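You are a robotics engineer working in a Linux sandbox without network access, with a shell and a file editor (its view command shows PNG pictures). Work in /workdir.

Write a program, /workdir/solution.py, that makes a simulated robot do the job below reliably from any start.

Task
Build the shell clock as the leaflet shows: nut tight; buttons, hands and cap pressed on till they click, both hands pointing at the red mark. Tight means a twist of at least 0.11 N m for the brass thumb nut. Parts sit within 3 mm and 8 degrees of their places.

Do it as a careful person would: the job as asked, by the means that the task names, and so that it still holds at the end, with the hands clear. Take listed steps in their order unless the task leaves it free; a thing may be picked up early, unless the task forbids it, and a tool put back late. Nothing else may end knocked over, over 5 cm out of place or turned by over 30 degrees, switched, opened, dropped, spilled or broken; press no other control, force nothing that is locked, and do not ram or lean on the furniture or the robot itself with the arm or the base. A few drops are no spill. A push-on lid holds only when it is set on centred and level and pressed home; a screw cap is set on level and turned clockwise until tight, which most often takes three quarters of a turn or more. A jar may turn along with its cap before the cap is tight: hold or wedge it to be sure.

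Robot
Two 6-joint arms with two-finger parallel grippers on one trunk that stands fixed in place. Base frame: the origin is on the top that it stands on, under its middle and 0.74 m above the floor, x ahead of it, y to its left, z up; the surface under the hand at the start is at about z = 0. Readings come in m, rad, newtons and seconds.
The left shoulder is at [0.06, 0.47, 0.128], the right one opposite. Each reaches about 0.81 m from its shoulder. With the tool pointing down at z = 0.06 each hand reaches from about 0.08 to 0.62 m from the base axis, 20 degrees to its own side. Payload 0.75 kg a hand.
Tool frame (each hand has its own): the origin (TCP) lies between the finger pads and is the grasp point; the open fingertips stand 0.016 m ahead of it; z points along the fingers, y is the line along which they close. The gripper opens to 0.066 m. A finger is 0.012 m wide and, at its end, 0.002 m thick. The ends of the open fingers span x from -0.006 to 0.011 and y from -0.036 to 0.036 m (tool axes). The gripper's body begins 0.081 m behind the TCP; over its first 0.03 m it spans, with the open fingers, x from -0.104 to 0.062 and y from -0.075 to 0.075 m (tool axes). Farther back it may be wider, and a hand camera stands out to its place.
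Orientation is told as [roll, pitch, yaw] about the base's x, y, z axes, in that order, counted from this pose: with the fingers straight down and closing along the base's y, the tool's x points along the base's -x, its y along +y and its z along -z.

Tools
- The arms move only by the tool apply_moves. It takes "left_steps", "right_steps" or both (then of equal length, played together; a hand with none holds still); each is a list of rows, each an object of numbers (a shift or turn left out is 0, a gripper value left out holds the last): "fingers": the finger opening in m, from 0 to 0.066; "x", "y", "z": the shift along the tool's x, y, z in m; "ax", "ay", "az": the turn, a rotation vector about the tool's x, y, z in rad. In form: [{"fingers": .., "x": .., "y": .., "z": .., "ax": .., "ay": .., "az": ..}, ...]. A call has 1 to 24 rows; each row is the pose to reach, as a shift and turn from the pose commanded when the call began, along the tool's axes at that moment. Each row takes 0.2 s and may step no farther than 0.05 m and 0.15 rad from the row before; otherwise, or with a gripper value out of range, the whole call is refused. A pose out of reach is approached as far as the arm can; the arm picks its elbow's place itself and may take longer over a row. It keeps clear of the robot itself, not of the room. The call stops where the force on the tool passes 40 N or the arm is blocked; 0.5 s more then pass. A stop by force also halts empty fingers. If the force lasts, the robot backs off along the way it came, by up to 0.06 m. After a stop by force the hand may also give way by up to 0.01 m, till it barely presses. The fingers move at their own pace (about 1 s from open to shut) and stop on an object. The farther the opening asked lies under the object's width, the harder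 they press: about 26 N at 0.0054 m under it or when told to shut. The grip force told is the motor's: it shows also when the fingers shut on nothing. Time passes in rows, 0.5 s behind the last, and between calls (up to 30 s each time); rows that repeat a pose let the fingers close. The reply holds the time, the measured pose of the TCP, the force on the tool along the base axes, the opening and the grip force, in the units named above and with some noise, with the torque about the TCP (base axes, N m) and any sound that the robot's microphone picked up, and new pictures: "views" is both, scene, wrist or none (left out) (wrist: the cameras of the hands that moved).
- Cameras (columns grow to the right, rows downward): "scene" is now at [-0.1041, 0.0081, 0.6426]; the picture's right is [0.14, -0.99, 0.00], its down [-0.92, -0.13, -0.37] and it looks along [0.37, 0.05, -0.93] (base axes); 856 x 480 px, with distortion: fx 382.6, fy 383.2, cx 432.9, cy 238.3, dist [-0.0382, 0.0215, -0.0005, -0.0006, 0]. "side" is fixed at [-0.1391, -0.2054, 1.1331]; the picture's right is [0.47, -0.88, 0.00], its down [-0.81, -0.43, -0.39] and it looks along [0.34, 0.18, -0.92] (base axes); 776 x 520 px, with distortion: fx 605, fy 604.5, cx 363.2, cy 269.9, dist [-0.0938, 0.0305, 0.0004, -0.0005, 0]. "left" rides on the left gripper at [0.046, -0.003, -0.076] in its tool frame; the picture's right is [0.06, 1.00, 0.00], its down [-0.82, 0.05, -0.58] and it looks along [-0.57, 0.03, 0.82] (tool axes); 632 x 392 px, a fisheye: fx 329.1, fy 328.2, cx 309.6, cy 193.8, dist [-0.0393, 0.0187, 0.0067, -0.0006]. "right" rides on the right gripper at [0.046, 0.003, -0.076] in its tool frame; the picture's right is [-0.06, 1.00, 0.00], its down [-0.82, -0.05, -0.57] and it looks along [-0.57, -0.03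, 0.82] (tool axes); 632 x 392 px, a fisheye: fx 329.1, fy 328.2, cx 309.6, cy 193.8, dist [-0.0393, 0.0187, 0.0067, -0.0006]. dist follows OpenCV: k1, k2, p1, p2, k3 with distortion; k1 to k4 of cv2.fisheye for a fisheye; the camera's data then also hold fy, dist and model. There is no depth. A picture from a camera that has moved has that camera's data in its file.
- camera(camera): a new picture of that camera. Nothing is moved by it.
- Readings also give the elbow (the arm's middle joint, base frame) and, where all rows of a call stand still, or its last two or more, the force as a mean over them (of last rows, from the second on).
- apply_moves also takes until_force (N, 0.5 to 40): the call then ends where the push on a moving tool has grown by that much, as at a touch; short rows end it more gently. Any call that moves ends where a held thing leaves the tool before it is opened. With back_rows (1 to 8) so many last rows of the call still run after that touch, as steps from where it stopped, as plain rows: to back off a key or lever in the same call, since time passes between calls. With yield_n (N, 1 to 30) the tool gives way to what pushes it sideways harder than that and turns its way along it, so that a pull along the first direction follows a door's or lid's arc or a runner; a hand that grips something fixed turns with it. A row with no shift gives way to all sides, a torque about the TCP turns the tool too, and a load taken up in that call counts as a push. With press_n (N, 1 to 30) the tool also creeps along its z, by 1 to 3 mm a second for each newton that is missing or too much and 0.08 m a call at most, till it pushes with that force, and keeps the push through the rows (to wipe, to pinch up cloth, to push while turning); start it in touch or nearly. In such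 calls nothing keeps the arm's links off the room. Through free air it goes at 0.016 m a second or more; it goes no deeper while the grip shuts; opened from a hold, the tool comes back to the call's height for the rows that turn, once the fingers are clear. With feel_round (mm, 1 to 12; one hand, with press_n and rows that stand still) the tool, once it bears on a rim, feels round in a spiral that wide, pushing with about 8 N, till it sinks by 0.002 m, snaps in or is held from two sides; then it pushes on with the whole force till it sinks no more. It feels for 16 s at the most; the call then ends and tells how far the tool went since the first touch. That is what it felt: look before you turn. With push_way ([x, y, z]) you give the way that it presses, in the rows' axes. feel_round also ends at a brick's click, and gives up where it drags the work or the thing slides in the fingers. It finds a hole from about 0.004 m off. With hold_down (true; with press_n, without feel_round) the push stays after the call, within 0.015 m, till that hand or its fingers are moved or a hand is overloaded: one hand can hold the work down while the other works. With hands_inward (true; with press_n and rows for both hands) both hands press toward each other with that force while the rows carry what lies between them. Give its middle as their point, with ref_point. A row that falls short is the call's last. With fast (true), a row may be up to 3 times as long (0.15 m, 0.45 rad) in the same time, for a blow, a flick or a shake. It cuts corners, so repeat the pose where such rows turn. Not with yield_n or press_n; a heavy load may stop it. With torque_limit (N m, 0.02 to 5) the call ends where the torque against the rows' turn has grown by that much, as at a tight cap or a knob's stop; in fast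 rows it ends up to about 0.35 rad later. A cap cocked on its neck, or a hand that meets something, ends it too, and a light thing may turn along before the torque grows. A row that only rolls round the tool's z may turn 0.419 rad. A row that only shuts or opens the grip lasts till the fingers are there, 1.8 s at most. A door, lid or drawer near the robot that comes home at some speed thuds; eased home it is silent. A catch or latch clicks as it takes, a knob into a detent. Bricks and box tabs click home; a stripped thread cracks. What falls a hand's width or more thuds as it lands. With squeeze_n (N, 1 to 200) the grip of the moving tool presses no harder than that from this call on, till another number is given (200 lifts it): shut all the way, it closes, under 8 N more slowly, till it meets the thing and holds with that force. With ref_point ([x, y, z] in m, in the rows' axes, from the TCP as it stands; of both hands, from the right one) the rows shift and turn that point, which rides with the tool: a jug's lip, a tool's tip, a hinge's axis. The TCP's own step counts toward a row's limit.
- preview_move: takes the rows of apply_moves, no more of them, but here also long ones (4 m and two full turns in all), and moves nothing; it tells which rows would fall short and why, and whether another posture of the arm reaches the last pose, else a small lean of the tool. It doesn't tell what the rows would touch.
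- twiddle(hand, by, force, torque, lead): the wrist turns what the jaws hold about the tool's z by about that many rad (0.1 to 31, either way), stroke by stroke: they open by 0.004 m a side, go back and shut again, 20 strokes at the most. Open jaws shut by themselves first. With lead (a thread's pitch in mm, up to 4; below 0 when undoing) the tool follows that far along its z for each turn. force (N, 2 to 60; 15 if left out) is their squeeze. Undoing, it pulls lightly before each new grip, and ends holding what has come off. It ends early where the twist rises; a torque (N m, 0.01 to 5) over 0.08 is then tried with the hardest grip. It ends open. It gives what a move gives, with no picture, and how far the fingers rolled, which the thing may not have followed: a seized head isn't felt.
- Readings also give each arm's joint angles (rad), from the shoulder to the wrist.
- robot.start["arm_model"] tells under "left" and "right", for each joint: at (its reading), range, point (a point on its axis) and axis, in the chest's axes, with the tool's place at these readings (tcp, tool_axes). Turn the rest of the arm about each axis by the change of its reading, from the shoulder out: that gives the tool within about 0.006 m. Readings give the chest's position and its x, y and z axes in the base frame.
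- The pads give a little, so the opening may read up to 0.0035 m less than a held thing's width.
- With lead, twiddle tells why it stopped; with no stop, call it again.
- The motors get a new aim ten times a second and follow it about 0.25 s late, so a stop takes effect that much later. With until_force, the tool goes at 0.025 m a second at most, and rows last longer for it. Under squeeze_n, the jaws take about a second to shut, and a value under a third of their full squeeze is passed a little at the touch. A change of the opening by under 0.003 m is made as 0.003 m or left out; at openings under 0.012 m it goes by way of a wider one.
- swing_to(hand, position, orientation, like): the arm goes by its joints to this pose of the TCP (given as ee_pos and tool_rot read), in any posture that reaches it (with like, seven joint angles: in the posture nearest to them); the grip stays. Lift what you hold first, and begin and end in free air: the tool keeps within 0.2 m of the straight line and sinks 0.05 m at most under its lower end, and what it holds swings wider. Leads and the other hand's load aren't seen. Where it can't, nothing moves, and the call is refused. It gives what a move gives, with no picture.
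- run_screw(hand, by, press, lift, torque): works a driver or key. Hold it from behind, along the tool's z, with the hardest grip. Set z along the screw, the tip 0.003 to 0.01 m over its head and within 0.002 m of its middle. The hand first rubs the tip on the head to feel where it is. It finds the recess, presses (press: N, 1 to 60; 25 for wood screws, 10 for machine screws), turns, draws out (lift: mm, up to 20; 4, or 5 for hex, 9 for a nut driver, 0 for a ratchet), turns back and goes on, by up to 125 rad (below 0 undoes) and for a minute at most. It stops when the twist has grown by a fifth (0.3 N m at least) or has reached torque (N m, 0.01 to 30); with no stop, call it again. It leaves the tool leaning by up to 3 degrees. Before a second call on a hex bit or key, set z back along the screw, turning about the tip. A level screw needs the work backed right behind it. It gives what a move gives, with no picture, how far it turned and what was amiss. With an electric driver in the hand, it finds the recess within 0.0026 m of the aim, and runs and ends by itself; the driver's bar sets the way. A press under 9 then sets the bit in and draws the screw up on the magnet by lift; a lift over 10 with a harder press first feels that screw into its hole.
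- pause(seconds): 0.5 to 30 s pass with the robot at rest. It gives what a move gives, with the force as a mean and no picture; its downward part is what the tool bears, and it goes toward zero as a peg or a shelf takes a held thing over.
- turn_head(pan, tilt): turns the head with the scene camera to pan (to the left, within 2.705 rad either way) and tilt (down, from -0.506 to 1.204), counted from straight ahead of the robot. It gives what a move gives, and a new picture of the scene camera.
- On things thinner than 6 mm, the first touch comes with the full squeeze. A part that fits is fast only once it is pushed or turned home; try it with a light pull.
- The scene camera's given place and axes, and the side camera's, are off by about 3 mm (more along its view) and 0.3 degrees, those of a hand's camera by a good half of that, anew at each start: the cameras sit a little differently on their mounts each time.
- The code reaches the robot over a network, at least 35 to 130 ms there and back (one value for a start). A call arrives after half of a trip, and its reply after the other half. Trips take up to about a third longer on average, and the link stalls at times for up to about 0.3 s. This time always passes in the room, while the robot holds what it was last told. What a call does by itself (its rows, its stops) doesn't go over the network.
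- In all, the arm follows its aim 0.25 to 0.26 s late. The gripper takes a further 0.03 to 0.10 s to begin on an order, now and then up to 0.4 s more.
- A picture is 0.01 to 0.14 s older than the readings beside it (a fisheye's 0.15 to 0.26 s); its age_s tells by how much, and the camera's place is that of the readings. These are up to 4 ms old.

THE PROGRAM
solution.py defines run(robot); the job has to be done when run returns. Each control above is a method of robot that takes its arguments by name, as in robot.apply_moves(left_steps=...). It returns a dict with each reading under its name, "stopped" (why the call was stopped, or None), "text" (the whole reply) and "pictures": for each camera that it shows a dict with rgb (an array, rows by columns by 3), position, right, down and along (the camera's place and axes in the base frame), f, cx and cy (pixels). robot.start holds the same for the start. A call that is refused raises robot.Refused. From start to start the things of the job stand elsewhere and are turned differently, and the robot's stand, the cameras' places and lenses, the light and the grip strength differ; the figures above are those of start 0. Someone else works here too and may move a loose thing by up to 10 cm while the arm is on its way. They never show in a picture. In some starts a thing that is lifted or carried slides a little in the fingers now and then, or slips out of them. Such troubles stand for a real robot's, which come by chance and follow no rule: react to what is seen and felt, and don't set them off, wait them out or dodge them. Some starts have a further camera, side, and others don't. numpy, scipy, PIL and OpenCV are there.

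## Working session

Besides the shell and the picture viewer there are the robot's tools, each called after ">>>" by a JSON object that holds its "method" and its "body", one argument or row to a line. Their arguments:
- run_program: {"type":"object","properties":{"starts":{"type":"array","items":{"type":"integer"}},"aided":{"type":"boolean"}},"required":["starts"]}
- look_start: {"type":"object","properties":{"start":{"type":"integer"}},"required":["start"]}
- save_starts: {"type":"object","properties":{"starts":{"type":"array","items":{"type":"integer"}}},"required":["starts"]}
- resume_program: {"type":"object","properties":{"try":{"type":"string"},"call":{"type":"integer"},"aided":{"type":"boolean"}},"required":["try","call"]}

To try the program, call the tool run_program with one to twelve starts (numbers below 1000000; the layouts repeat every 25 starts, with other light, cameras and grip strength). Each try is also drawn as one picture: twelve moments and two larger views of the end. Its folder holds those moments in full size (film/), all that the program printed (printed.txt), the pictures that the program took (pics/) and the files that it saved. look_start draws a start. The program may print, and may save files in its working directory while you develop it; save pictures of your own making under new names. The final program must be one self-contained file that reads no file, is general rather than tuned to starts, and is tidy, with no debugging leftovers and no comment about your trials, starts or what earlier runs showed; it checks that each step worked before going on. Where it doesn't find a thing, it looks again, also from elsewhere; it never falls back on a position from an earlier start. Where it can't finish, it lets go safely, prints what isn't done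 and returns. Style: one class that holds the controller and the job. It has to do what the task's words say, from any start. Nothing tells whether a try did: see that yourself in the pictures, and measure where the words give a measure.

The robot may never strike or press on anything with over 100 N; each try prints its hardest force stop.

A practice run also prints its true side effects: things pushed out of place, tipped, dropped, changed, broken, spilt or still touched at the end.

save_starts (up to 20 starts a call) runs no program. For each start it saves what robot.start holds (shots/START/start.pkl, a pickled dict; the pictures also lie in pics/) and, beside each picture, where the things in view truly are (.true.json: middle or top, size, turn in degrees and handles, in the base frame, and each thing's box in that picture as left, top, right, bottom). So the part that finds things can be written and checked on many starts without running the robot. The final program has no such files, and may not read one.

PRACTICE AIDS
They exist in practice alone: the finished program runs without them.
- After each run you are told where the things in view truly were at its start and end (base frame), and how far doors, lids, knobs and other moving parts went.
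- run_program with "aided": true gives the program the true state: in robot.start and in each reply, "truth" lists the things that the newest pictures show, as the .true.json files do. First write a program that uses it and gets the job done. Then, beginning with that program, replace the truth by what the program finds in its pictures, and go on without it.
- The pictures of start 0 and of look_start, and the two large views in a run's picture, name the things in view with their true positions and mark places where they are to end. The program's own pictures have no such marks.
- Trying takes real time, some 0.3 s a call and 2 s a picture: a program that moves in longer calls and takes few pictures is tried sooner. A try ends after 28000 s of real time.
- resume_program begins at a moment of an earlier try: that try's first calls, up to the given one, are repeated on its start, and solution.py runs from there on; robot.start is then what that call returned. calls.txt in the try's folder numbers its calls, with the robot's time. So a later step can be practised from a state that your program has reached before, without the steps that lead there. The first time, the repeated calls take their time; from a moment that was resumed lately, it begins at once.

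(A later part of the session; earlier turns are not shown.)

```bash
cd /workdir; sed -n 900,1010p runs/025_start41/log.txt | cut -c1-260
```

```text
 708 screw held-seat [-2.1 -0.3 -2.8] F [-1.9 -2.9 10.7] T 0.31 J7 -2.27 op 22.0 
 709 screw held-seat [-2.2 -0.4 -2.8] F [-1.2 -3.4 10.5] T 0.34 J7 -2.23 op 22.4 
 709 pull_tight -> True
 710 tighten held-seat [-2.5 -1.5 -2.9] F [-1.9 -2.6 -0.9] T 0.00 J7 -2.23 op 31.2 
 712 fit 183 sight_face 0.84 n214 [-0.2 -1.0  0.2 -1.3  0.1  3.8]
 712   off [-6.8  2.9 -2.9 -2.7 -5.9  2.3] face [298.1 -61.0  -7.2]
 712 fit 184 locate 0.78 n87 [ 0.1 -0.0  0.4 -3.4 18.6 -0.0]
 712 fit 185 locate 0.78 n87 [ 0.2 -0.0 -4.4 -3.0 14.1 -0.0]
 712 fit 186 locate 0.78 n87 [ 0.2 -0.0 -9.3 -3.8 13.5 -0.0]
 712 fit 187 locate 0.78 n87 [  0.3   0.0 -14.2  -2.7  13.6  -0.0]
 712 NOTE truth brass thumb nut [293.0 -59.0  57.0] 123.0 tilt 0 [0.053, 0.061]
 712 locate -> [ 0.1 -0.0  0.4 -3.4 18.6 -0.0]
 712 tighten -> True
 712 fasten -> True
 712 STEP ('nut', None) True
 716 survey True face [298.1 -61.0  -7.2] hou:1.8 min:1.7 cap:1.1 ?:inf ?:inf ?:inf
 716 PLAN ('hour hand', None) t=1408 right cost 6.9 at [ 121.7 -332.7    0.0] turn 45 tilt 10 spot [180.0  40.0  12.0] cpu 3.9
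 719 align x2 True [-1.6 -0.7 -1.1] lag [ 4.2  9.5 10.4  2.3  0.5  4.4]
 720 fit 188 sight_thing 0.94 n76 [  5.7   3.5  -0.1 -20.7 -26.6 -50.6]
 720 inspect -> True
 720 replan ('hour hand', None) t=1420 right cost 3.6 at [ 116.8 -328.3   -0.1] turn 92 tilt 10 spot None cpu 4.1
 722 align x1 False [-1.3 -1.0  2.3] lag [ 4.2  9.5 10.4  2.3  0.5  4.4]
 722 pick -> False
 722 STEP ('hour hand', None) False
 724 survey True face [298.1 -61.0  -7.2] hou:1.8 min:1.7 cap:1.0 ?:inf ?:inf ?:inf
 724 PLAN ('hour hand', None) t=1434 right cost 6.9 at [ 121.7 -332.7    0.0] turn 45 tilt 10 spot [180.0  40.0  12.0] cpu 4.4
 726 align x1 True [-0.4 -1.3 -1.2] lag [ 4.2  9.5 10.4  2.3  0.5  4.4]
 727 fit 189 sight_thing 0.94 n76 [  5.7   3.5   0.1 -21.9 -20.4 -40.0]
 727 inspect -> True
 727 replan ('hour hand', None) t=1445 right cost 5.8 at [ 116.7 -328.2    0.1] turn 92 tilt 10 spot None cpu 3.9
 729 align x1 False [-1.9 -1.6  2.0] lag [ 4.2  9.5 10.4  2.3  0.5  4.4]
 729 pick -> False
 729 STEP ('hour hand', None) False
 731 survey True face [298.1 -61.0  -7.2] hou:1.8 min:1.7 cap:1.1 ?:inf ?:inf ?:inf
 731 PLAN ('hour hand', None) t=1458 right cost 6.9 at [ 121.7 -332.7    0.0] turn 45 tilt 10 spot [180.0  40.0  12.0] cpu 4.1
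 733 align x1 True [ 0.0 -1.2  0.3] lag [ 4.2  9.5 10.4  2.3  0.5  4.4]
 734 fit 190 sight_thing 0.94 n73 [  5.9   3.7  -0.5 -22.9 -30.1 -41.0]
 734 inspect -> True
 734 replan ('hour hand', None) t=1468 right cost 6.2 at [ 116.5 -328.1   -0.5] turn 57 tilt 10 spot [180.0  40.0  12.0] cpu 4.1
 736 align x1 False [-1.9 -1.6  0.9] lag [ 4.2  9.5 10.4  2.3  0.5  4.4]
 736 pick -> False
 736 STEP ('hour hand', None) False
 738 survey True face [298.1 -61.0  -7.2] hou:1.8 min:1.7 cap:1.1 ?:inf ?:inf ?:inf
 738 PLAN ('hour hand', None) t=1481 right cost 8.9 at [ 121.7 -332.7    0.0] turn 45 tilt 10 spot [180.0  40.0  12.0] cpu 3.9
 740 align x1 True [-1.1 -0.7 -1.1] lag [ 4.2  9.5 10.4  2.3  0.5  4.4]
 741 fit 191 sight_thing 0.94 n74 [  5.9   3.4  -0.4 -25.1 -25.5 -43.8]
 741 inspect -> True
 741 replan ('hour hand', None) t=1490 right cost 7.6 at [ 116.8 -328.0   -0.4] turn 92 tilt 10 spot None cpu 4.0
 743 align x1 False [-2.0 -1.8  2.4] lag [ 4.2  9.5 10.4  2.3  0.5  4.4]
 743 pick -> False
 743 STEP ('hour hand', None) False
 745 survey True face [298.1 -61.0  -7.2] hou:1.8 min:1.7 cap:0.9 ?:inf ?:inf ?:inf
 745 PLAN ('hour hand', None) t=1504 right cost 8.9 at [ 121.7 -332.7    0.0] turn 45 tilt 10 spot [180.0  40.0  12.0] cpu 4.7
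 747 align x1 True [-1.1 -1.2 -0.8] lag [ 4.2  9.5 10.4  2.3  0.5  4.4]
 748 fit 192 sight_thing 0.93 n77 [  5.9   3.7   0.3 -16.7 -27.5 -44.4]
 748 inspect -> True
 748 replan ('hour hand', None) t=1515 right cost 7.8 at [ 116.5 -328.2    0.3] turn 57 tilt 10 spot [180.0  40.0  12.0] cpu 4.7
 751 align x2 False [-0.6 -0.1  0.1] lag [ 2.9  9.8 10.2  1.6 -6.5 -1.1]
 751 pick -> False
 751 STEP ('hour hand', None) False
 753 survey True face [298.1 -61.0  -7.2] hou:1.8 min:1.7 cap:1.0 ?:inf ?:inf ?:inf
 753 PLAN ('hour hand', None) t=1532 right cost 9.6 at [ 121.7 -332.7    0.0] turn 29 tilt 20 spot [160.0  20.0  12.0] cpu 4.6
 755 align x1 True [-1.0  0.5 -0.9] lag [ 2.9  9.8 10.2  1.6 -6.5 -1.1]
 756 fit 193 sight_thing 0.99 n73 [  5.6   3.9   0.9  -3.0  -0.1 -54.6]
 756 inspect -> True
 756 replan ('hour hand', None) t=1542 right cost 9.5 at [ 116.4 -328.4    0.9] turn 56 tilt 10 spot [180.0  40.0  12.0] cpu 4.6
 758 align x1 True [-0.5 -0.4 -0.4] lag [ 2.9  9.8 10.2  1.6 -6.5 -1.1]
 759 fit 194 sight_thing 0.84 n92 [ -0.1  -0.0   0.1 -11.3 -10.6  -5.9]
 760 align x1 True [-0.4 -0.5 -0.6] lag [ 2.9  9.8 10.2  1.6 -6.5 -1.1]
 760 sink -> False
 760 pick -> False
 760 STEP ('hour hand', None) False
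 762 survey True face [298.1 -61.0  -7.2] hou:1.8 min:1.7 cap:1.0 ?:inf ?:inf ?:inf
 762 PLAN ('hour hand', None) t=1561 right cost 9.6 at [ 121.7 -332.7    0.0] turn 29 tilt 20 spot [160.0  20.0  12.0] cpu 4.1
 764 align x1 True [-0.7 -0.9 -1.6] lag [ 2.9  9.8 10.2  1.6 -6.5 -1.1]
 765 fit 195 sight_thing 0.89 n81 [ 5.4  4.5  1.0  0.3 -1.7 51.4]
 765 inspect -> True
 765 replan ('hour hand', None) t=1571 right cost 8.7 at [ 115.9 -328.7    1.0] turn 32 tilt 20 spot [160.0  20.0  12.0] cpu 4.3
 767 align x1 False [-0.2 -0.6 -0.1] lag [ 2.9  9.8 10.2  1.6 -6.5 -1.1]
 767 pick -> False
 767 STEP ('hour hand', None) False
 769 survey True face [298.1 -61.0  -7.2] hou:1.8 min:1.7 cap:1.1 ?:inf ?:inf ?:inf
 769 PLAN ('hour hand', None) t=1582 right cost 11.6 at [ 121.7 -332.7    0.0] turn 29 tilt 20 spot [160.0  20.0  12.0] cpu 4.8
 771 align x1 True [-1.5 -0.3 -1.8] lag [ 2.9  9.8 10.2  1.6 -6.5 -1.1]
 772 fit 196 sight_thing 0.99 n73 [  5.4   4.0   0.7  -3.2   2.3 -64.4]
 772 inspect -> True
 772 replan ('hour hand', None) t=1592 right cost 9.5 at [ 116.4 -328.5    0.7] turn 91 tilt 10 spot None cpu 4.6
 774 align x1 False [-1.9 -0.6  1.2] lag [ 2.9  9.8 10.2  1.6 -6.5 -1.1]
 774 pick -> False
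 774 STEP ('hour hand', None) False
 776 survey True face [298.1 -61.0  -7.2] hou:1.8 min:1.7 cap:1.1 ?:inf ?:inf ?:inf
 776 PLAN ('hour hand', None) t=1607 right cost 11.6 at [ 121.7 -332.7    0.0] turn 29 tilt 20 spot [160.0  20.0  12.0] cpu 4.6
 778 align x1 True [-0.4 -1.3 -1.4] lag [ 2.9  9.8 10.2  1.6 -6.5 -1.1]
 779 fit 197 sight_thing 0.93 n77 [ 5.4  3.8  0.7  2.0  3.0 32.3]
 779 inspect -> True
 779 replan ('hour hand', None) t=1618 right cost 10.9 at [ 116.6 -328.5    0.7] turn 31 tilt 20 spot [160.0  20.0  12.0] cpu 4.8
 781 align x1 False [-0.6 -1.5 -0.0] lag [ 2.9  9.8 10.2  1.6 -6.5 -1.1]
 781 pick -> False
 781 STEP ('hour hand', None) False
 783 survey True face [298.1 -61.0  -7.2] hou:1.8 min:1.7 cap:1.1 ?:inf ?:inf ?:inf
 783 PLAN ('hour hand', None) t=1630 right cost 13.6 at [ 121.7 -332.7    0.0] turn 29 tilt 20 spot [160.0  20.0  12.0] cpu 4.7
 785 align x1 True [ 0.5 -0.6 -1.4] lag [ 2.9  9.8 10.2  1.6 -6.5 -1.1]
 786 fit 198 sight_thing 0.89 n80 [ 5.3  4.2  0.9  0.0  4.3 20.8]
 786 inspect -> True
 786 replan ('hour hand', None) t=1640 right cost 11.5 at [ 116.3 -328.7    0.9] turn 61 tilt 10 spot [180.0  40.0  12.0] cpu 4.1
 788 align x1 False [-1.1 -0.3 -0.2] lag [ 2.9  9.8 10.2  1.6 -6.5 -1.1]
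 788 pick -> False
 788 STEP ('hour hand', None) False
 790 survey True face [298.1 -61.0  -7.2] hou:1.8 min:1.7 cap:1.0 ?:inf ?:inf ?:inf
 790 PLAN ('hour hand', None) t=1654 right cost 13.6 at [ 121.7 -332.7    0.0] turn 29 tilt 20 spot [160.0  20.0  12.0] cpu 4.2
 792 align x1 True [ 0.1 -0.2 -1.6] lag [ 2.9  9.8 10.2  1.6 -6.5 -1.1]
```

```bash
cd /workdir; cat src/a_head.py src/b_geom.py; wc src/*
```

```text
"""Build the shell clock of the leaflet with a two-armed robot.

The head camera finds the mat, the clock face and the loose parts. The hand cameras fit
outline models to them, to the held part and to the fingers, and a Kalman filter learns
the arms' joint offsets from every sight of the face. Each part is picked with the tool
leaning only as far as the reach demands, and is passed over the table to the other arm
where one arm cannot do both ends.
"""
from collections import namedtuple
from functools import partial
from itertools import product
from types import SimpleNamespace

import cv2
import numpy as np
from numpy.linalg import inv, norm
from scipy import ndimage
from scipy.linalg import block_diag
from scipy.optimize import linear_sum_assignment

# ---------------------------------------------------------------- the kit (metres)

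MAT_TOP = 0.012
FACE_TOP = 0.042
FACE_RADIUS = 0.1148
FACE_THICKNESS = 0.010
PEG_CIRCLE = 0.089
PEG_RADIUS = 0.0029
PEG_HEIGHT = 0.0065
SPINDLE_HEIGHT = 0.046
LEAFLET_WIDTH = 0.42
LEAFLET_GAP = 0.012
LEAFLET_LEAN = 0.48

# wall: height of the side that is gripped; tips: how far above the foot the fingers end;
# ledge: height above the face of the first tight step that the hole has to pass;
# seat: height above the face when mounted; colour: as a multiple of the mat's.
Kind = namedtuple('Kind', 'radius wall bevel height hole blade stand tips ledge seat colour')
KINDS = {kind: Kind(*np.array(sizes) / 1000, colour) for kind, sizes, colour in (
    ('starfish', (16, 10, 1, 13, 0, 0, 0, 2.5, 6.5, 0), (1.90, 1.15, 0.55)),
    ('scallop', (16, 10, 1, 16, 0, 0, 0, 2.5, 6.5, 0), (1.90, 1.25, 1.28)),
    ('cockle', (16, 10, 1, 18, 0, 0, 0, 2.5, 6.5, 0), (1.95, 1.82, 1.70)),
    ('sea glass', (16, 10, 1, 17, 0, 0, 0, 2.5, 6.5, 0), (0.55, 1.05, 0.95)),
    ('upturned', (16, 10, 1, 10, 3.5, 0, 0, 2.5, 0, 0), (1.45, 1.05, 0.62)),
    ('washer', (13.7, 4, 0, 4, 4.8, 0, 8, -1, 18.5, 0), (1.55, 1.15, 0.78)),
    ('sand dollar', (27, 4, 0, 7, 4.5, 0, 8, -1, 18.5, 4), (1.90, 1.82, 1.70)),
    ('nut', (12.2, 8, 0, 8, 4, 0, 0, 2, 28, 11), (1.75, 1.50, 0.80)),
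    ('hour hand', (8, 7, 0, 7, 3.2, 45, 0, 1.5, 29, 22), (0.55, 0.65, 1.03)),
    ('minute hand', (8, 7, 0, 7, 2.2, 67, 0, 1.5, 47, 31), (1.55, 0.80, 0.70)),
    ('cap', (7, 8, 0, 13, 0, 0, 0, 2, 46, 38.5), (1.90, 1.82, 1.75)),
)}
# The blades' half widths along their length.
BLADES = {'hour hand': ((0.011, 0.0037), (0.0305, 0.0063), (0.045, 0.0008)),
          'minute hand': ((0.011, 0.003), (0.0455, 0.0045), (0.067, 0.0007))}
# The buttons' shells, by their shares of red, green and blue; an upturned button shows none.
TINTS = {'starfish': (0.46, 0.34, 0.20), 'scallop': (0.39, 0.30, 0.31),
         'cockle': (0.345, 0.338, 0.317), 'sea glass': (0.22, 0.40, 0.38)}
LEAST_LEAN = 0.14                                           # rad; a part that leans less counts as level
SHELL_RADII = {'scallop': 0.0145, 'cockle': 0.0144, 'sea glass': 0.0134}

# The leaflet's steps: a part and the hour of its peg, or None for the spindle.
STEPS = (
    [('starfish', 12)]
    + [('scallop', hour) for hour in (3, 6, 9)]
    + [('cockle', hour) for hour in (1, 5, 7, 11)]
    + [('sea glass', hour) for hour in (2, 4, 8, 10)]
    + [(kind, None) for kind in ('washer', 'sand dollar', 'nut', 'hour hand', 'minute hand', 'cap')]
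)

# ---------------------------------------------------------------- the robot

JOINTS = [0, 1, 3, 4, 5, 6]
STIFFNESS = np.array([100, 270, 300, 52, 82, 15.0])         # N m per rad
SHAKE = np.array([5.5, 15, -11, 13, 3, 7]) / 1000           # rad that free a joint's friction
SAG = np.array([0, 0.04, 0.04, 0, 0, 0])                    # rad per metre of lever
ELBOW_OFFSET = 0.196                                        # the elbow's reading with the arm straight
FULL_OPENING = 0.066
PAD = np.array([0.0033, 0, 0.016])                          # middle of the fingertips' edge
# A finger's silhouette as its camera sees it, y counted outward from the pad.
FINGER = np.array([[20.3, 18.4, -35.6], [8.3, 2.5, 16], [8.7, -0.2, 16], [-1.3, -0.2, 16],
                   [-3.5, -0.2, 3.6], [-6.4, -0.2, -13.7], [-13.2, -0.2, -54]]) / 1000

PARK = (0.30, 0.47, 0.22)
CRUISE = 0.135                                              # height of the TCP between places
BASE_ROOM = 0.146                                           # the robot keeps its knuckles so far from its bases
MAST_ROOM = 0.085                                           # and its wrists so far from the mast
MAST = (-0.01, 0, 0.05, 0.6)                                # upright cylinders: x, y, radius, top
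EASY_TILTS = np.radians([0, 5, 10, 15, 20])
ALL_TILTS = np.radians([0, 5, 10, 15, 20, -10, -20, 25, 30, 35])
PASSING_TILTS = np.radians([0, 10, 20, -10, -20, 30, -30, -35, 40, -40])
ROLLING_TILTS = np.radians([-35, -20, 0, 20, 35, 48])
ALL_TURNS = np.arange(0, 360, 15)                              # degrees about a round part's axis
NARROW_TURNS = np.r_[-30:31:10, 150:211:10]
FINGER_ROOM = 0.006                                         # between an open finger and the part
RUN_UP = 0.022                                              # length of a repeatable descent
TOUCH = 6.5                                                 # newtons read when the tool bears lightly
LOOK = 0.035                                                # height of the first look over a goal
STROKE = 2.75                                               # the wrist's turn to either side, on the nut
DOUBTFUL = 3                                                # a match this poor calls for a closer search
NUT_TWIST = 0.18                                            # N m beyond the wrist's friction; 0.11 is asked


# ---------------------------------------------------------------- geometry

def frame(position=(0, 0, 0), turn=(0, 0, 0)):
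    """The 4 x 4 pose with this position and rotation vector."""
    pose = np.eye(4)
    pose[:3, :3] = cv2.Rodrigues(np.array(turn, float))[0]
    pose[:3, 3] = position
    return pose


def frame_of_axes(position, axes):
    """The pose whose x, y and z axes are nearest to the three given ones."""
    left, _, right = np.linalg.svd(np.array(axes, float).T)
    pose = frame(position)
    pose[:3, :3] = left @ right
    return pose


def twist(pose):
    """Position and rotation vector of a pose, as six numbers."""
    turn = pose[:3, :3]
    axis = np.array([turn[2, 1] - turn[1, 2], turn[0, 2] - turn[2, 0], turn[1, 0] - turn[0, 1]])
    angle = np.arctan2(norm(axis), np.trace(turn) - 1)
    return np.r_[pose[:3, 3], axis * angle / max(norm(axis), 1e-12)]


def apply(pose, points):
    return np.asarray(points, float) @ pose[:3, :3].T + pose[:3, 3]


def level(x, y, z, heading=0.0):
    return frame((x, y, z), (0, 0, heading))


def raised(pose, height):
    return frame((0, 0, height)) @ pose


def heading_of(vector):
    return np.arctan2(vector[1], vector[0])


def slant_of(pose):
    """The angle between a pose's z axis and the vertical."""
    return np.arccos(np.clip(pose[2, 2], -1, 1))


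def wrap(angle):
    return (angle + np.pi) % (2 * np.pi) - np.pi


def spread_of(*deviations):
    return np.diag(np.square(np.hstack(deviations)))


DOWN = np.diag([-1.0, 1, -1, 1])


def tool_frame(position, rotation):
    """The pose that a reading's position and [roll, pitch, yaw] tell."""
    roll, pitch, yaw = rotation
    return frame(position, (0, 0, yaw)) @ frame(turn=(0, pitch, 0)) @ frame(turn=(roll, 0, 0)) @ DOWN


def grasp(kind, tilt, tips):
    """The tool's pose in a part's frame, leaning along its x, the lower corner of the tips so high."""
    middle = max(KINDS[kind].wall / 2, tips + 0.002)
    overlap = (middle - tips - 0.005 * abs(np.sin(tilt))) / np.cos(tilt)
    return frame((0, 0, middle), (0, -tilt, 0)) @ DOWN @ frame(np.array([0, 0, overlap]) - PAD)


def forward(chain, angles):
    """The tool's pose and Jacobian at these joint angles."""
    pose, axes, points = np.eye(4), [], []
    for axis, point, angle in zip(chain.axes, chain.points, angles - chain.angles):
        axes.append(pose[:3, :3] @ axis)
        points.append(apply(pose, point))
        joint = frame(turn=axis * angle)
        joint[:3, 3] = point - joint[:3, :3] @ point
        pose = pose @ joint
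    pose = pose @ chain.tool
    return pose, np.vstack([np.cross(axes, pose[:3, 3] - np.array(points)).T, np.array(axes).T])


def inverse(chain, pose, angles=None):
    """Joint angles for a pose, near the given ones or else with the elbow up; None if there are none."""
    if angles is None:
        wrist = apply(pose, (0, 0, -chain.hand_length)) - chain.shoulder
        if norm(wrist) > chain.length - 0.001:
            return None
        bearing = heading_of(wrist)
        bend = 2 * np.arccos(norm(wrist) / chain.length)
        shoulder = np.pi / 2 - np.arctan2(wrist[2], norm(wrist[:2])) - bend / 2 + ELBOW_OFFSET
        roll = wrap(heading_of([pose[1, 1], -pose[0, 1]]) - bearing)
        sense = np.sign(chain.axes[0, 2])
        angles = [sense * bearing, shoulder, bend + ELBOW_OFFSET, 0, np.pi - shoulder - bend, -sense * roll]
    angles = np.array(angles, float)
    for _ in range(25):
        reached, jacobian = forward(chain, angles)
        miss = np.r_[pose[:3, 3] - reached[:3, 3], twist(pose @ inv(reached))[3:]]
        if norm(miss) < 1e-6:
            return angles
        step = np.linalg.solve(jacobian.T @ jacobian + 1e-6 * np.eye(6), jacobian.T @ miss)
        angles += step / max(1, 2 * np.abs(step).max())
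    return None


def offset_spread(chain):
    """The covariance of an arm's joint offsets, which turn its tool by degrees but shift it by millimetres only."""
    poses = [frame((x, y * np.sign(chain.shoulder[1]), 0.06)) @ DOWN
             for x, y in ((0.3, 0), (0.4, 0.25), (0.25, 0.25), (0.4, 0.47))]
    shifts = [forward(chain, inverse(chain, pose))[1][:3] / 0.005 for pose in poses]
    return inv(np.eye(6) / 0.06 ** 2 + np.mean([shift.T @ shift for shift in shifts], 0))

  101   865  5691 src/a_head.py
  115   570  4282 src/b_geom.py
  286  1875 14165 src/c_vision.py
  158  1035  8445 src/d_top.py
  388  2206 19257 src/e_ctrl.py
  259  1855 15498 src/f_plan.py
  448  2325 21324 src/g_job.py
 1755 10731 88662 total
```

```bash
cd /workdir; cat src/e_ctrl.py
```

```text
# ---------------------------------------------------------------- room for the gripper

def gripper_points(opening):
    """Points on the outside of the fingers, the gripper's body and its camera, in the tool's frame."""
    sections = ((16, -1.3, 8.7, 2.5), (11, -2, 10, 4), (6, -3, 11, 5.6), (0, -4, 12, 7.5), (-8, -6, 14, 10),
                (-20, -8, 17, 14), (-36, -11, 21, 19), (-37, -15, 25, 45))
    fingers = [(x, side * (500 * opening + y), z) for z, back, front, thickness in sections
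               for x in (back, front) for y in (0, thickness) for side in (-1, 1)]
    body = [(x, y, -73) for x in (-104, -60, -20, 20, 62) for y in (-75, -37, 0, 37, 75)]
    return np.array(fingers + body + [(62, 0, -62)]) / 1000


def cylinders_of(kind, pose):
    """Upright cylinders (x, y, radius, top) that cover a part."""
    part = KINDS[kind or 'cockle']
    top = apply(pose, (0, 0, part.height))[2] + part.radius * np.sin(slant_of(pose))
    blade = [(*apply(pose, (along, 0, 0.004)), 0.005) for along in np.arange(0.01, part.blade, 0.008)]
    return [(*apply(pose, (0, 0, part.wall / 2))[:2], part.radius, top)] + [(x, y, r, z) for x, y, z, r in blade]


def wide_for(kind):
    return min(2 * (KINDS[kind].radius + FINGER_ROOM), FULL_OPENING)


def likeliest_hole(misses):
    """Where to try next, from the place that was seen, after touches at these offsets found no hole."""
    steps = np.arange(-14, 15) * 0.00025
    places = np.dstack(np.meshgrid(steps, steps))
    chance = (1 + (norm(places, axis=2) / 0.001) ** 2) ** -2
    for miss in misses:
        chance *= 1 - 0.85 * np.exp(-(norm(places - miss, axis=2) / 0.0006) ** 2)
    return places.reshape(-1, 2)[ndimage.gaussian_filter(chance, 2, mode='constant').argmax()]


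def cheapest(options):
    return min((option for option in options if option is not None), key=lambda option: option.cost, default=None)


def beyond(box, points):
    """How far points lie outside a box of lowest and highest x and y; negative inside it."""
    return np.maximum(box[0] - points[..., :2], points[..., :2] - box[1]).max(-1)


class ClockBuilder:
    """Drives the robot through the leaflet's steps."""

    def __init__(self, robot):
        self.robot = robot
        self.readings = dict(robot.start)
        self.arms = [self.describe_arm('left', 0), self.describe_arm('right', 6)]
        # The filter's state: six joint offsets for each arm, then the face's x, y and heading.
        self.state = np.zeros(15)
        self.spread = block_diag(*map(offset_spread, self.arms), np.eye(3))
        self.head_shift = np.zeros(3)
        self.mat = None
        self.leaflet = None
        self.home = None
        self.face_sighted = False
        self.things = []
        self.mistakes = []
        self.failures = []
        self.placed = []
        self.sounds = ''
        self.shifts = 0

    def describe_arm(self, name, first_offset):
        model, chest = self.readings['arm_model'][name], np.array(self.readings['chest position'])
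        points, axes = np.array(model['point'])[JOINTS] + chest, np.array(model['axis'])[JOINTS]
        tool = frame_of_axes(model['tcp'] + chest, model['tool_axes'])
        return SimpleNamespace(
            name=name, points=points, axes=axes / norm(axes, axis=1, keepdims=True), tool=tool,
            angles=np.array(model['at'])[JOINTS], limits=np.array(model['range'])[JOINTS].T,
            shoulder=points[1], hand_length=norm(tool[:3, 3] - points[4]),
            length=norm(points[2] - points[1]) + norm(points[4] - points[2]),
            offsets=slice(first_offset, first_offset + 6), aim=None, lag=np.zeros(6), seen_from=None,
            mount=inv(self.read_pose(name)) @ camera_frame(self.readings['pictures'][name]),
            frictions=[], calibrated=False, studied=False, held=None, parked=False, anchored=False)

    # ------------------------------------------------------------ readings

    def call(self, control, **arguments):
        reply = getattr(self.robot, control)(**arguments)
        self.readings.update(reply)
        self.sounds += ''.join(line for line in reply['text'].splitlines() if line.startswith('heard'))
        return reply

    def read_pose(self, name):
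        return tool_frame(self.readings[name + '_ee_pos'], self.readings[name + '_tool_rot'])

    def read_angles(self, arm):
        rough = np.array(self.readings[arm.name + '_joint angles'])[JOINTS]
        exact = inverse(arm, self.read_pose(arm.name), rough)
        return rough if exact is None else exact

    def true_angles(self, arm):
        return self.read_angles(arm) + self.state[arm.offsets]

    def tool(self, arm):
        """Where the tool truly is, as far as the filter knows."""
        return forward(arm, self.true_angles(arm))[0]

    def opening(self, arm):
        return self.readings[arm.name + '_opening']

    def face(self):
        return level(*self.state[12:14], FACE_TOP, self.state[14])

    # ------------------------------------------------------------ motion

    def aim_for(self, arm, angles, force=0.0):
        """The joint command that brings the arm to these true angles, pushing down with a force."""
        lift = forward(arm, angles)[1][2]
        return angles - self.state[arm.offsets] + arm.lag + lift * (SAG - force / STIFFNESS)

    def move(self, arm, aims, fingers=None, **options):
        """Run through joint commands, a row or more for each; False if the robot stopped on the way."""
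        arm.parked = False
        path = [(arm.aim, forward(arm, arm.aim)[0])]
        for aim in aims:
            start, count = path[-1], 1
            while True:
                leg = [(step, forward(arm, step)[0]) for step in np.linspace(start[0], aim, count + 1)]
                steps = np.array([twist(inv(a[1]) @ b[1]) for a, b in zip(leg, leg[1:])])
                excess = max(norm(steps[:, :3], axis=1).max() / 0.045, norm(steps[:, 3:], axis=1).max() / 0.14)
                if excess <= 1:
                    break
                count = max(count + 1, int(count * excess))
            path += leg[1:]
        for first in range(0, len(path) - 1, 20):
            rows = [dict(zip(('x', 'y', 'z', 'ax', 'ay', 'az'), map(float, twist(inv(path[first][1]) @ pose))))
                    for _, pose in path[first + 1:first + 21]]
            if fingers is not None:
                rows[0]['fingers'] = float(np.clip(fingers, 0, FULL_OPENING))
            reply = self.call('apply_moves', **{arm.name + '_steps': rows}, **options)
            if 'out of reach' in reply['text']:
                self.anchor(arm)
                return False
            if reply['stopped'] or 'press_n' in options:
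                arm.aim, arm.anchored = self.read_angles(arm), False
                return not reply['stopped']
            arm.aim = path[first + len(rows)][0]
        return True

    def anchor(self, arm):
        """Command the pose that the arm has, so that the command is known again."""
        for _ in range(3):
            position, orientation, angles = (list(self.readings[arm.name + reading])
                                             for reading in ('_ee_pos', '_tool_rot', '_joint angles'))
            arm.aim = self.read_angles(arm)
            try:
                self.call('swing_to', hand=arm.name, position=position, orientation=orientation, like=angles)
            except self.robot.Refused:
                self.call('apply_moves', **{arm.name + '_steps': [{'z': -0.02}, {'z': -0.04}]})
            else:
                arm.anchored = True
                return

    def solve(self, arm, pose, slack=0.003):
        """The true joint angles for a pose, or None if it is out of reach."""
        angles = inverse(arm, pose)
        if angles is None:
            return None
        read = angles - self.state[arm.offsets]
        stretch = arm.length * np.cos(max(read[2] - 0.03 - ELBOW_OFFSET, 0) / 2)
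        within = np.all(read > arm.limits[0] + 0.06) and np.all(read < arm.limits[1] - 0.06)
        return angles if within and stretch < arm.length - slack else None

    def overhead(self, arm, angles):
        """A posture at cruising height over this one, drawn in as far as reach and the leaflet demand."""
        pose = forward(arm, angles)[0]
        pose = raised(pose, max(0, CRUISE - pose[2, 3]))
        inward = np.r_[arm.shoulder[:2] - pose[:2, 3], 0]
        for distance in np.arange(0, 0.2, 0.01):
            drawn = frame(inward / norm(inward) * distance) @ pose
            if self.stretch(arm, drawn) < arm.length - 0.006 and self.leaflet_gap(drawn, self.opening(arm)) > 0.01:
                found = inverse(arm, drawn, angles)
                if found is not None:
                    return found
        return angles

    def travel(self, arm, pose, fingers=None):
        """Go up, across at cruising height and down to a pose."""
        start, goal = self.true_angles(arm), self.solve(arm, pose)
        if goal is None:
            return False
        way = [goal]
        if norm(twist(inv(self.tool(arm)) @ pose) * (1, 1, 1, 0.1, 0.1, 0.1)) > 0.03:
            first, last = self.overhead(arm, start), self.overhead(arm, goal)
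            count = 2 + int(np.abs(last - first)[:3].max() / 0.35)
            way = [self.overhead(arm, angles) for angles in np.linspace(first, last, count)] + way
        return self.move(arm, [self.aim_for(arm, angles) for angles in way + [goal]], fingers)

    def park(self, arm):
        if not arm.parked:
            self.travel(arm, frame(np.array(PARK) * (1, np.sign(arm.shoulder[1]), 1)) @ DOWN)
            if not arm.anchored:
                self.anchor(arm)
            arm.parked = True

    def line(self, arm, pose, heights, force=0.0):
        """Joint commands for a pose raised by each of the heights."""
        angles, aims = self.true_angles(arm), []
        for height in heights:
            found = inverse(arm, raised(pose, height), angles)
            angles = angles if found is None else found
            aims.append(self.aim_for(arm, angles, force))
        return aims

    def rise(self, arm, height):
        return self.move(arm, self.line(arm, self.tool(arm), height * np.array([0.15, 0.5, 1, 1, 1])))

    def descend(self, arm, pose, run_up=RUN_UP):
        """Come straight down to a pose.

        A fading shake at the top frees the joints from their friction, so that each descent
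        ends like the last one and its miss can be learnt.
        """
        if inverse(arm, pose, self.true_angles(arm)) is None:
            return False
        descent = self.line(arm, pose, run_up * np.array([1, 0.75, 0.5, 0.3, 0.15, 0.05, 0, 0]))
        sizes = np.linspace(2, 0.7, 6) if self.base_gap(arm, pose) > 0.012 else []
        shake = [descent[0] + SHAKE * size * (-1) ** i for i, size in enumerate(sizes)]
        return self.move(arm, descent[:1] + shake + descent)

    def learn_lag(self, arm, pose, share):
        """Take a share of the tool's miss of a pose into the next commands."""
        angles = self.true_angles(arm)
        goal = inverse(arm, pose, angles)
        if goal is not None:
            arm.lag = np.clip(arm.lag + share * (goal - angles), -0.03, 0.03)

    def miss_of(self, arm, pose):
        return apply(self.tool(arm), PAD) - apply(pose, PAD)

    def align(self, arm, pose, tolerance, tries=5):
        """Come down to a pose in free air, again and again till the fingertips' miss is small.

        False if the pose is out of reach or something is in the way.
        """
        for attempt in range(tries):
            if not self.descend(arm, pose) or self.push_of(arm) > TOUCH + 3:
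                return False
            miss = self.miss_of(arm, pose)
            if norm(miss[:2]) < tolerance * (1 + attempt / 5) and abs(miss[2]) < 0.001 + 2 * tolerance:
                break
            self.learn_lag(arm, pose, 1 / (1.2 + attempt / 2))
        return True

    def push_of(self, arm):
        return self.readings[arm.name + '_contact_force'][2]

    def sink(self, arm, pose, floor, force=TOUCH):
        """Lower the tool in small steps till it is only so high over a pose; False if it bears on something first."""
        height = (forward(arm, arm.aim)[0] - forward(arm, self.line(arm, pose, [0])[0])[0])[2, 3]
        while self.miss_of(arm, pose)[2] > floor:
            if self.push_of(arm) > force or height < floor - 0.012:
                return False
            stride = np.clip((self.miss_of(arm, pose)[2] - floor) / 2, 0.0015, 0.003)
            height -= stride
            if not self.move(arm, self.line(arm, pose, [height + stride / 2, height])):
                return False
        return True

    def grip(self, arm, opening, **options):
        return self.move(arm, [arm.aim], opening, **options)

    # ------------------------------------------------------------ seeing

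    def view_of(self, arm):
        """A new picture of a hand's camera."""
        picture = self.call('camera', camera=arm.name)['pictures'][arm.name]
        if not arm.calibrated:
            self.calibrate_mount(arm, picture)
        return make_view(picture, self.tool(arm) @ arm.mount, finger_mask(picture, arm.mount, self.opening(arm)))

    def calibrate_mount(self, arm, picture):
        """Find from the fingers' outline where the camera sits on the hand."""
        view = make_view(picture, None, np.ones(picture['rgb'].shape[:2], np.float32))
        outline = finger_outline(self.opening(arm))
        found = fit(view, lambda eye: outline, inv(arm.mount), spread_of([0.002] * 3, [0.0005] * 3))
        if found.score > 0.75:
            arm.mount, arm.calibrated = inv(found.pose), True

    def grey_in(self, view):
        """The mat's colour in a view, or None if too little of it shows."""
        x, y = np.meshgrid(*[np.arange(low + 0.02, high - 0.02, 0.01) for low, high in self.mat.T])
        bare = np.hypot(x - self.state[12], y - self.state[13]) > FACE_RADIUS + 0.03
        colours, seen = colours_at(view, np.c_[x[bare], y[bare], np.full(bare.sum(), MAT_TOP)])
        return np.median(colours[seen], 0) if seen.sum() > 30 else None

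    def reset_face(self, face):
        self.state[12:] = face
        self.spread[12:, :] = self.spread[:, 12:] = 0
        self.spread[12:, 12:] = spread_of(0.005, 0.005, 0.05)

    def disturb_face(self, shift):
        self.spread[12:, 12:] += spread_of(shift, shift, 8 * shift)

    def survey(self):
        """Look at the whole table from the head, with both arms out of the way."""
        for arm in self.arms:
            self.park(arm)
        picture = self.call('camera', camera='scene')['pictures']['scene']
        view = make_view(picture, frame(self.head_shift) @ camera_frame(picture),
                         np.ones(picture['rgb'].shape[:2], np.float32))
        face = find_face(view)
        if face is None:
            return False
        if self.mat is None:
            self.mat = find_mat(view, face)
            if self.mat is None:
                return False
            self.leaflet, self.home = find_leaflet(view, self.mat), face[:2]
        error = self.state[12:14] - face[:2]
        if norm(error) > 0.018 or abs(wrap(face[2] - self.state[14])) > 0.2:
            self.reset_face(face)
        elif self.face_sighted:
            for position in (self.head_shift[:2], view.pose[:2, 3], self.mat, self.home):
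                position += 0.7 * error
        self.face_sighted = False
        self.things = self.parts_in(view, [step[0] for step in STEPS if step not in self.placed])
        return True

    def parts_in(self, view, wanted, known=()):
        """The loose parts in a picture but for the known ones: before the leaflet, off the robot, on or by the face."""
        grey = self.grey_in(view)
        if grey is None:
            return []
        eye, foot, face = view.pose[:3, 3], self.mat[1, 0] + LEAFLET_GAP, self.state[12:14]
        plan = top_view(view, MAP_HEIGHT, face)
        crossing = eye[1] + (plan.y - eye[1]) * (foot - eye[0]) / np.maximum(plan.x - eye[0], 0.01)
        free = plan.seen & (plan.x > -0.03) & (distances(plan, (0, 0)) > 0.05) & (distances(plan, eye) < 1.3 * eye[2])
        aside = np.minimum(np.abs(crossing - self.leaflet), np.abs(plan.y - self.leaflet))
        free &= (plan.x < self.mat[1, 0] - 0.003) | (aside > LEAFLET_WIDTH / 2)
        for arm in self.arms:
            free &= distances(plan, arm.shoulder) > 0.1
        image = eye[:2] + (face - eye[:2]) * (eye[2] - MAP_HEIGHT) / (eye[2] - FACE_TOP)
        free &= (distances(plan, face) < FACE_RADIUS - 0.008) | (
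            (distances(plan, face) > FACE_RADIUS + 0.002) & (distances(plan, image) > FACE_RADIUS))
        for step in self.placed:
            free &= distances(plan, self.seat(step)[:2, 3]) > (0.018 if step[1] else 0.025)
        for thing in known:
            free &= distances(plan, thing.pose[:2, 3]) > thing.radius + 0.004

        things = find_parts(view, plan, free, wanted, grey, self.mistakes)
        for thing in things:
            part, floor = KINDS[thing.kind or 'cockle'], self.support(thing.place)
            if beyond(self.mat, thing.place) < part.radius + 0.006:
                floor = max(floor, MAT_TOP)
            drawn, foot = MAP_HEIGHT + max(0, floor - MAT_TOP), floor + part.stand
            place = along_ray(eye, np.r_[thing.place, drawn], foot + 0.6 * part.height)
            thing.pose, thing.eye = level(*place[:2], foot, thing.heading), eye
            thing.lean, thing.on_face = None, floor == FACE_TOP
        return [thing for thing in things if thing.kind or not thing.on_face or thing.radius > 0.01]

    def expect(self, arm, target):
        """A target's pose in a hand camera's frame, and how a step in it follows from the filter's state."""
        read = self.read_angles(arm)

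        def seen(state):
            return inv(forward(arm, read + state[arm.offsets])[0] @ arm.mount) @ target(state)

        if arm.seen_from is not None:
            drift = 0.0003 + 0.004 * min(norm((read - arm.seen_from) * (1, 1, 1, 1, 1, 0.3)), 1)
            self.spread[arm.offsets, arm.offsets] += drift ** 2 * np.eye(6)
        arm.seen_from = read
        expected = seen(self.state)
        slopes = np.array([twist(inv(expected) @ seen(self.state + 1e-5 * unit)) / 1e-5 for unit in np.eye(15)]).T
        return expected, slopes

    def sight_face(self, arm, view):
        """Fit the face in a hand's picture and update the filter with it."""
        expected, slopes = self.expect(arm, lambda state: level(*state[12:14], FACE_TOP, state[14]))
        noise = spread_of([0.0002] * 3, [0.001] * 3)
        for shift in (0.0005, 0.008):
            self.disturb_face(shift)
            spread = slopes @ self.spread @ slopes.T + noise
            found = fit(view, partial(face_outline, self.placed), expected, spread)
            if found.score > 0.6:
                gain = self.spread @ slopes.T @ inv(spread)
                self.state += gain @ found.step
                self.spread -= gain @ (spread - found.spread) @ gain.T
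                self.spread = (self.spread + self.spread.T) / 2
                view.pose, self.face_sighted = self.tool(arm) @ arm.mount, True
                return True
        return False
```

```bash
cd /workdir; cat src/f_plan.py
```

```text
    def sight_thing(self, view, thing, shift):
        """Fit a loose part in a hand's picture, within about so much of where it is thought to be.

        A leaning part is given a level pose about its middle, and the turn at which it leans.
        """
        part, place = KINDS[thing.kind], thing.pose[:2, 3]
        at_edge = abs(beyond(self.mat, place)) < max(part.radius, part.blade) + 0.008
        crowded = any(norm(other.pose[:2, 3] - place) < other.radius + part.radius
                      for other in self.things if other is not thing)
        floors = {MAT_TOP: partial(beyond, self.mat), 0.0: lambda at: part.radius - beyond(self.mat, at)}
        if thing.on_face:
            floors = {FACE_TOP: lambda at: 0}
        else:
            floors = {floor + stand: off for floor, off in floors.items() for stand in (0, part.stand)
                      if at_edge or off(place) < 0}
        pose = fit_loose(view, thing, floors, at_edge or crowded or thing.on_face or thing.kind == 'upturned', shift)
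        if pose is None or not looks_right(view, thing.kind, pose):
            return False
        heading, middle = heading_of((pose if part.blade else thing.pose)[:3, 0]), frame((0, 0, part.wall / 2))
        thing.axis = pose[:3, 2]
        thing.lean = np.degrees(heading_of(pose[:3, 2]) - heading) if slant_of(pose) > LEAST_LEAN else None
        thing.pose, thing.eye = level(*(pose @ middle)[:3, 3], heading) @ inv(middle), view.pose[:3, 3]
        return True

    def sight_held(self, arm, view):
        """Fit the held part in its hand's picture, where it was gripped or has slipped to; False if it is gone.

        While a button's shell looks the same, it has not moved, and only a clearer fit replaces the last one.
        """
        if not self.holds(arm):
            return False
        held, fits = arm.held, []
        still = held.pattern is not None and held.pattern @ pattern_of(view, held.kind, inv(arm.mount) @ held.pose) > 0.85
        axes = np.kron(np.eye(2), held.gripped[:3, :3].T)
        turns = (0, -0.25, 0.25, -0.5, 0.5) if KINDS[held.kind].blade else (0,)
        for slip, turn in [(1, 0)] + [(4, turn) for turn in turns]:
            if fits and (still or fits[0].score > 0.7):
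                break
            spread = spread_of(0.0012 * slip, 0.001, 0.0012 * slip, 0.01, 0.015 * slip ** 2, 0.01)
            spread = axes @ spread @ axes.T + spread_of([0] * 5, 0.04 * slip)
            expected = inv(arm.mount) @ held.gripped @ level(0, 0, 0, turn)
            found = fit(view, partial(loose_outline, held.kind), expected, spread)
            found.merit, found.slip, found.prior = found.merit - 2 * slip, slip, (expected, spread)
            fits.append(found)
        best = best_of(fits)
        exact = best.score > 0.4 and refine(view, partial(part_outline, held.kind), *best.prior, best.step, (3, 3))
        if not exact or exact.score < (held.score if still else 0.4):
            return still
        held.pose, held.score = arm.mount @ exact.pose, exact.score
        held.gripped = held.gripped if best.slip == 1 else held.pose
        held.pattern = pattern_of(view, held.kind, exact.pose) if held.kind in TINTS else None
        return True

    def sight_both(self, arm):
        """Find the held part and the face in one picture."""
        view = self.view_of(arm)
        if not self.sight_held(arm, view):
            return False
        part, pose = KINDS[arm.held.kind], inv(arm.mount) @ arm.held.pose
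        rims = [circle_edge(0, 0, z, part.radius, 24)[:, :3] for z in (0, part.wall)]
        view = without(view, apply(pose, np.vstack(rims + [[0, 0, part.height]])))
        if part.blade:
            view = without(view, apply(pose, [(x, y, 0) for x in (0, part.blade) for y in (-0.005, 0.005)]))
        return self.sight_face(arm, view)

    def look_at(self, arm, place, turn=0.0):
        """A hand camera's view of a place from well above."""
        way = place[:2] - arm.shoulder[:2]
        place = arm.shoulder[:2] + way * min(1, 0.5 / norm(way))
        pose = level(*place, 0.16, heading_of(way) + turn) @ DOWN
        if self.clearance(pose, FULL_OPENING, np.array(self.posts())) < 0.01:
            return None
        return self.view_of(arm) if self.travel(arm, pose, FULL_OPENING) else None

    def study_face(self, arm):
        """Learn an arm's joint offsets from two views of the face."""
        views = (self.look_at(arm, self.state[12:14], turn) for turn in (-0.5, 0.5))
        arm.studied = all(view is not None and self.sight_face(arm, view) for view in views)

    def search(self, kind):
        """Look over the table with the hand cameras for a part of this kind or an upturned button; the thing, or None."""
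        wanted = [kind, 'upturned'] if kind in TINTS else [kind]
        known = [thing for thing in self.things if thing.doubt < DOUBTFUL]
        for arm in self.arms:
            for bearing, distance in product((-0.3, -0.75, -1.2, 0.2), (0.5, 0.35, 0.2)):
                way = np.array([np.cos(bearing), np.sin(bearing) * np.sign(arm.shoulder[1])])
                view = self.look_at(arm, arm.shoulder[:2] + distance * way)
                for thing in self.parts_in(view, wanted, known) if view else []:
                    if thing.kind and self.sight_thing(view, thing, 0.004):
                        self.things = [other for other in self.things
                                       if norm(other.pose[:2, 3] - thing.pose[:2, 3]) > 0.02] + [thing]
                        self.park(arm)
                        return thing
            self.park(arm)
        return None

    # ------------------------------------------------------------ planning

    def support(self, place):
        """The height of what a thing at this place rests on."""
        if norm(place[:2] - self.state[12:14]) < FACE_RADIUS:
            return FACE_TOP
        return MAT_TOP if beyond(self.mat, place) < 0 else 0.0

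    def seat(self, step):
        """The pose in which a step's part is to end."""
        kind, hour = step
        return self.face() @ level(*(peg_place(hour) if hour else (0, 0)), KINDS[kind].seat)

    def posts(self):
        return [MAST] + [(*arm.shoulder[:2], 0.098, 0.25) for arm in self.arms]

    def obstacles(self, but=None):
        """The robot's own posts and everything that stands on the table or the face, as upright cylinders."""
        cylinders = self.posts() + [(*self.state[12:14], 0.003, FACE_TOP + SPINDLE_HEIGHT)]
        for step in STEPS:
            if step in self.placed:
                cylinders += cylinders_of(step[0], self.seat(step))
            elif step[1]:
                cylinders.append((*self.seat(step)[:2, 3], PEG_RADIUS, FACE_TOP + PEG_HEIGHT))
        for thing in self.things:
            if thing is not but:
                cylinders += cylinders_of(thing.kind, thing.pose)
        return np.array(cylinders)

    def stretch(self, arm, pose):
        return norm(apply(pose, (0, 0, -arm.hand_length)) - arm.shoulder)

    def base_gap(self, arm, pose):
        """How far a hand stays from where the robot would stop it, at its arm's base or the head's mast."""
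        knuckles = apply(pose, [(0, -0.03, -0.026), (0, 0.03, -0.026)]) - arm.shoulder
        wrist = apply(pose, (0, 0, -arm.hand_length))
        return min(norm(knuckles[:, :2], axis=1).min() - BASE_ROOM, norm(wrist[:2] - MAST[:2]) - MAST_ROOM)

    def leaflet_gap(self, pose, opening):
        if self.leaflet is None:
            return np.inf
        x, y, z = apply(pose, gripper_points(opening)).T
        ahead = (self.mat[1, 0] + LEAFLET_GAP + LEAFLET_LEAN * z - x) / np.hypot(1, LEAFLET_LEAN)
        return np.max([ahead, np.abs(y - self.leaflet) - LEAFLET_WIDTH / 2, z - 0.29], 0).min()

    def clearance(self, pose, opening, cylinders):
        """How far the gripper stays from everything, where just over a floor counts as far."""
        points = apply(pose, gripper_points(opening))
        gaps = norm(points[:, None, :2] - cylinders[:, :2], axis=2) - cylinders[:, 2]
        gaps = [np.maximum(gaps, 3 * (points[:, None, 2] - cylinders[:, 3])).min()]
        for aside, top in ((-np.inf, 0), (beyond(self.mat, points), MAT_TOP),
                           (norm(points[:, :2] - self.state[12:14], axis=1) - FACE_RADIUS, FACE_TOP)):
            gaps.append(np.maximum(aside, 0.012 + 3 * (points[:, 2] - top)).min())
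        return min(*gaps, self.leaflet_gap(pose, opening) - 0.005)

    def stance(self, arm, pose, hold, turn, cylinders, opening, rise):
        """The tool's pose for a hold on a part that is turned so about its axis, with its cost, or None."""
        tool = pose @ frame(turn=(0, 0, np.radians(turn))) @ hold
        stretch = self.stretch(arm, raised(tool, rise))
        if stretch > arm.length - 0.014:
            return None
        gap = min(self.clearance(tool, opening, cylinders), self.base_gap(arm, tool))
        angles = self.solve(arm, tool) if gap > -0.003 else None
        if angles is None or abs(angles[5]) > 2.9:
            return None
        cost = (300 * max(0, 0.008 - gap) + 0.1 * abs(angles[5]) + abs(angles[3])
                + 20 * max(0, stretch - arm.length + 0.03)
                + 2 * sum(norm(failed[:3, 3] - tool[:3, 3]) < 0.015 and norm(failed[:3, :3] - tool[:3, :3]) < 0.6
                          for failed in self.failures))
        return SimpleNamespace(cost=cost, arm=arm, tool=tool, turn=turn)

    def carry(self, arm, thing, start, goal, rise, tilts, passing=False):
        """The cheapest way for an arm to bring a thing from one pose to another, or None.

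        A clock hand is gripped along its blade, unless it is only passed on to a free spot;
        a leaning part is gripped along the line that it leans about.
        """
        part, cylinders, best = KINDS[thing.kind], self.obstacles(but=thing), None
        lean = thing.lean if passing else None
        turns = NARROW_TURNS + lean if lean is not None else NARROW_TURNS if part.blade and not passing else ALL_TURNS
        lowest = part.tips if start[2, 3] > self.support(start[:2, 3]) + 0.004 else max(part.tips, 0.0005)

        def stance(pose, tilt, turn, height):
            across = part.blade and lean is None and abs(np.sin(np.radians(turn))) > 0.55
            hold = grasp(thing.kind, tilt, lowest + (0.0015 if across else 0))
            return self.stance(arm, pose, hold, turn, cylinders, wide_for(thing.kind), height)

        for tilt in tilts:
            if best is not None and best.cost < 3 * abs(tilt):
                continue
            takes = [stance(start, tilt, turn, LOOK) for turn in turns]
            if not any(takes):
                continue
            if part.blade:
                pairs = [(take, stance(goal, tilt, take.turn, rise)) for take in takes if take]
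            else:
                pairs = [(cheapest(takes), cheapest(stance(goal, tilt, turn, rise) for turn in ALL_TURNS))]
            for take, put in pairs:
                if put:
                    askew = abs(np.sin(np.radians(take.turn - (lean or 0)))) if part.blade or lean is not None else 0
                    best = cheapest([best, SimpleNamespace(
                        cost=take.cost + put.cost + 3 * abs(tilt) + askew, arm=arm, thing=thing,
                        tool=take.tool, hold=inv(start) @ take.tool, spot=None)])
        return best

    def free_spots(self, thing, room=0.015):
        """Level poses at which a thing could be left for the other hand, the likeliest first."""
        part, cylinders = KINDS[thing.kind], self.obstacles(but=thing)
        cylinders = np.vstack([cylinders, (*self.state[12:14], FACE_RADIUS + 0.005, FACE_TOP), (0, 0, 0.09, 0)])
        spots = []
        for x, y, heading in product(np.arange(0.04, self.mat[1, 0] - 0.04, 0.02), np.arange(-0.3, 0.31, 0.02),
                                     np.arange(8) * np.pi / 4 if part.blade else [0]):
            pose = level(x, y, self.support(np.array([x, y])), heading)
            body = np.array(cylinders_of(thing.kind, pose))
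            gaps = norm(body[:, None, :2] - cylinders[:, :2], axis=2) - body[:, None, 2] - cylinders[:, 2]
            edge = beyond(self.mat, body) * np.sign(beyond(self.mat, body[0])) - body[:, 2]
            if gaps.min() > room and edge.min() > room - 0.003:
                spots.append(pose)
        return sorted(spots, key=lambda pose: max(norm(pose[:2, 3] - arm.shoulder[:2]) for arm in self.arms) - 5 * pose[2, 3])

    def plan(self, step, things, arms):
        """Which of the things to take next, with which of the arms and how; spot tells where it is left on the way."""
        goal, entry, routes = self.seat(step), self.entry(step) + 0.01, []

        def found(cost):
            return any(route and route.cost < cost for route in routes)

        for tilts, first_tilts in ((EASY_TILTS, EASY_TILTS), (ALL_TILTS, PASSING_TILTS)):
            tilts = [0] if step[0] == 'nut' else tilts
            routes += [self.carry(arm, thing, thing.pose, goal, entry, tilts)
                       for arm in arms for thing in things if thing.lean is None]
            for thing in things if not found(2.5) else []:
                lasts = [(spot, cheapest(self.carry(arm, thing, spot, goal, entry, tilts) for arm in self.arms))
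                         for spot in self.free_spots(thing)[:36:4]]
                for spot, last in sorted((pair for pair in lasts if pair[1]), key=lambda pair: pair[1].cost)[:4]:
                    first = cheapest(self.carry(arm, thing, thing.pose, spot, 0.02, first_tilts, True) for arm in arms)
                    if first:
                        first.spot, first.cost = spot, first.cost + last.cost + 2
                        routes.append(first)
            if found(4):
                break
        return min(filter(None, routes), key=lambda route: route.cost + route.thing.doubt, default=None)

    def plan_roll(self, thing, arms):
        """How to grip an upturned button and stand it on its rim, with its underside rolled as far down as may be."""
        part, cylinders, routes = KINDS[thing.kind], self.obstacles(but=thing), []
        opening, spots = wide_for(thing.kind), self.free_spots(thing, 0.03)
        turns = ALL_TURNS if thing.lean is None else NARROW_TURNS + thing.lean
        for arm in arms:
            spots.sort(key=lambda spot: abs(norm(spot[:2, 3] - arm.shoulder[:2]) - 0.36) - 10 * spot[2, 3])
            stands = [raised(spot, part.radius - part.wall / 2) for spot in spots[:24:3]]
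            puts = {last: cheapest(self.stance(arm, stand, grasp(thing.kind, last, 0), turn, cylinders, opening, 0.02)
                                   for stand in stands for turn in ALL_TURNS)
                    for last in ROLLING_TILTS[[0, -1]]}
            for first, turn, last in product(ROLLING_TILTS, turns, puts):
                take = self.stance(arm, thing.pose, grasp(thing.kind, first, part.tips), turn, cylinders, opening, LOOK)
                put = puts[last]
                axis = take and put and (put.tool @ inv(take.tool))[:3, :3] @ thing.axis
                if axis is not None and axis[2] < 0.45:
                    cost = take.cost + put.cost + 6 * axis[2] + 6 * abs(thing.axis @ take.tool[:3, 1])
                    routes.append(SimpleNamespace(cost=cost, arm=arm, thing=thing, tool=take.tool,
                                                  hold=inv(thing.pose) @ take.tool, put=put.tool, axis=axis))
        return cheapest(routes)
```

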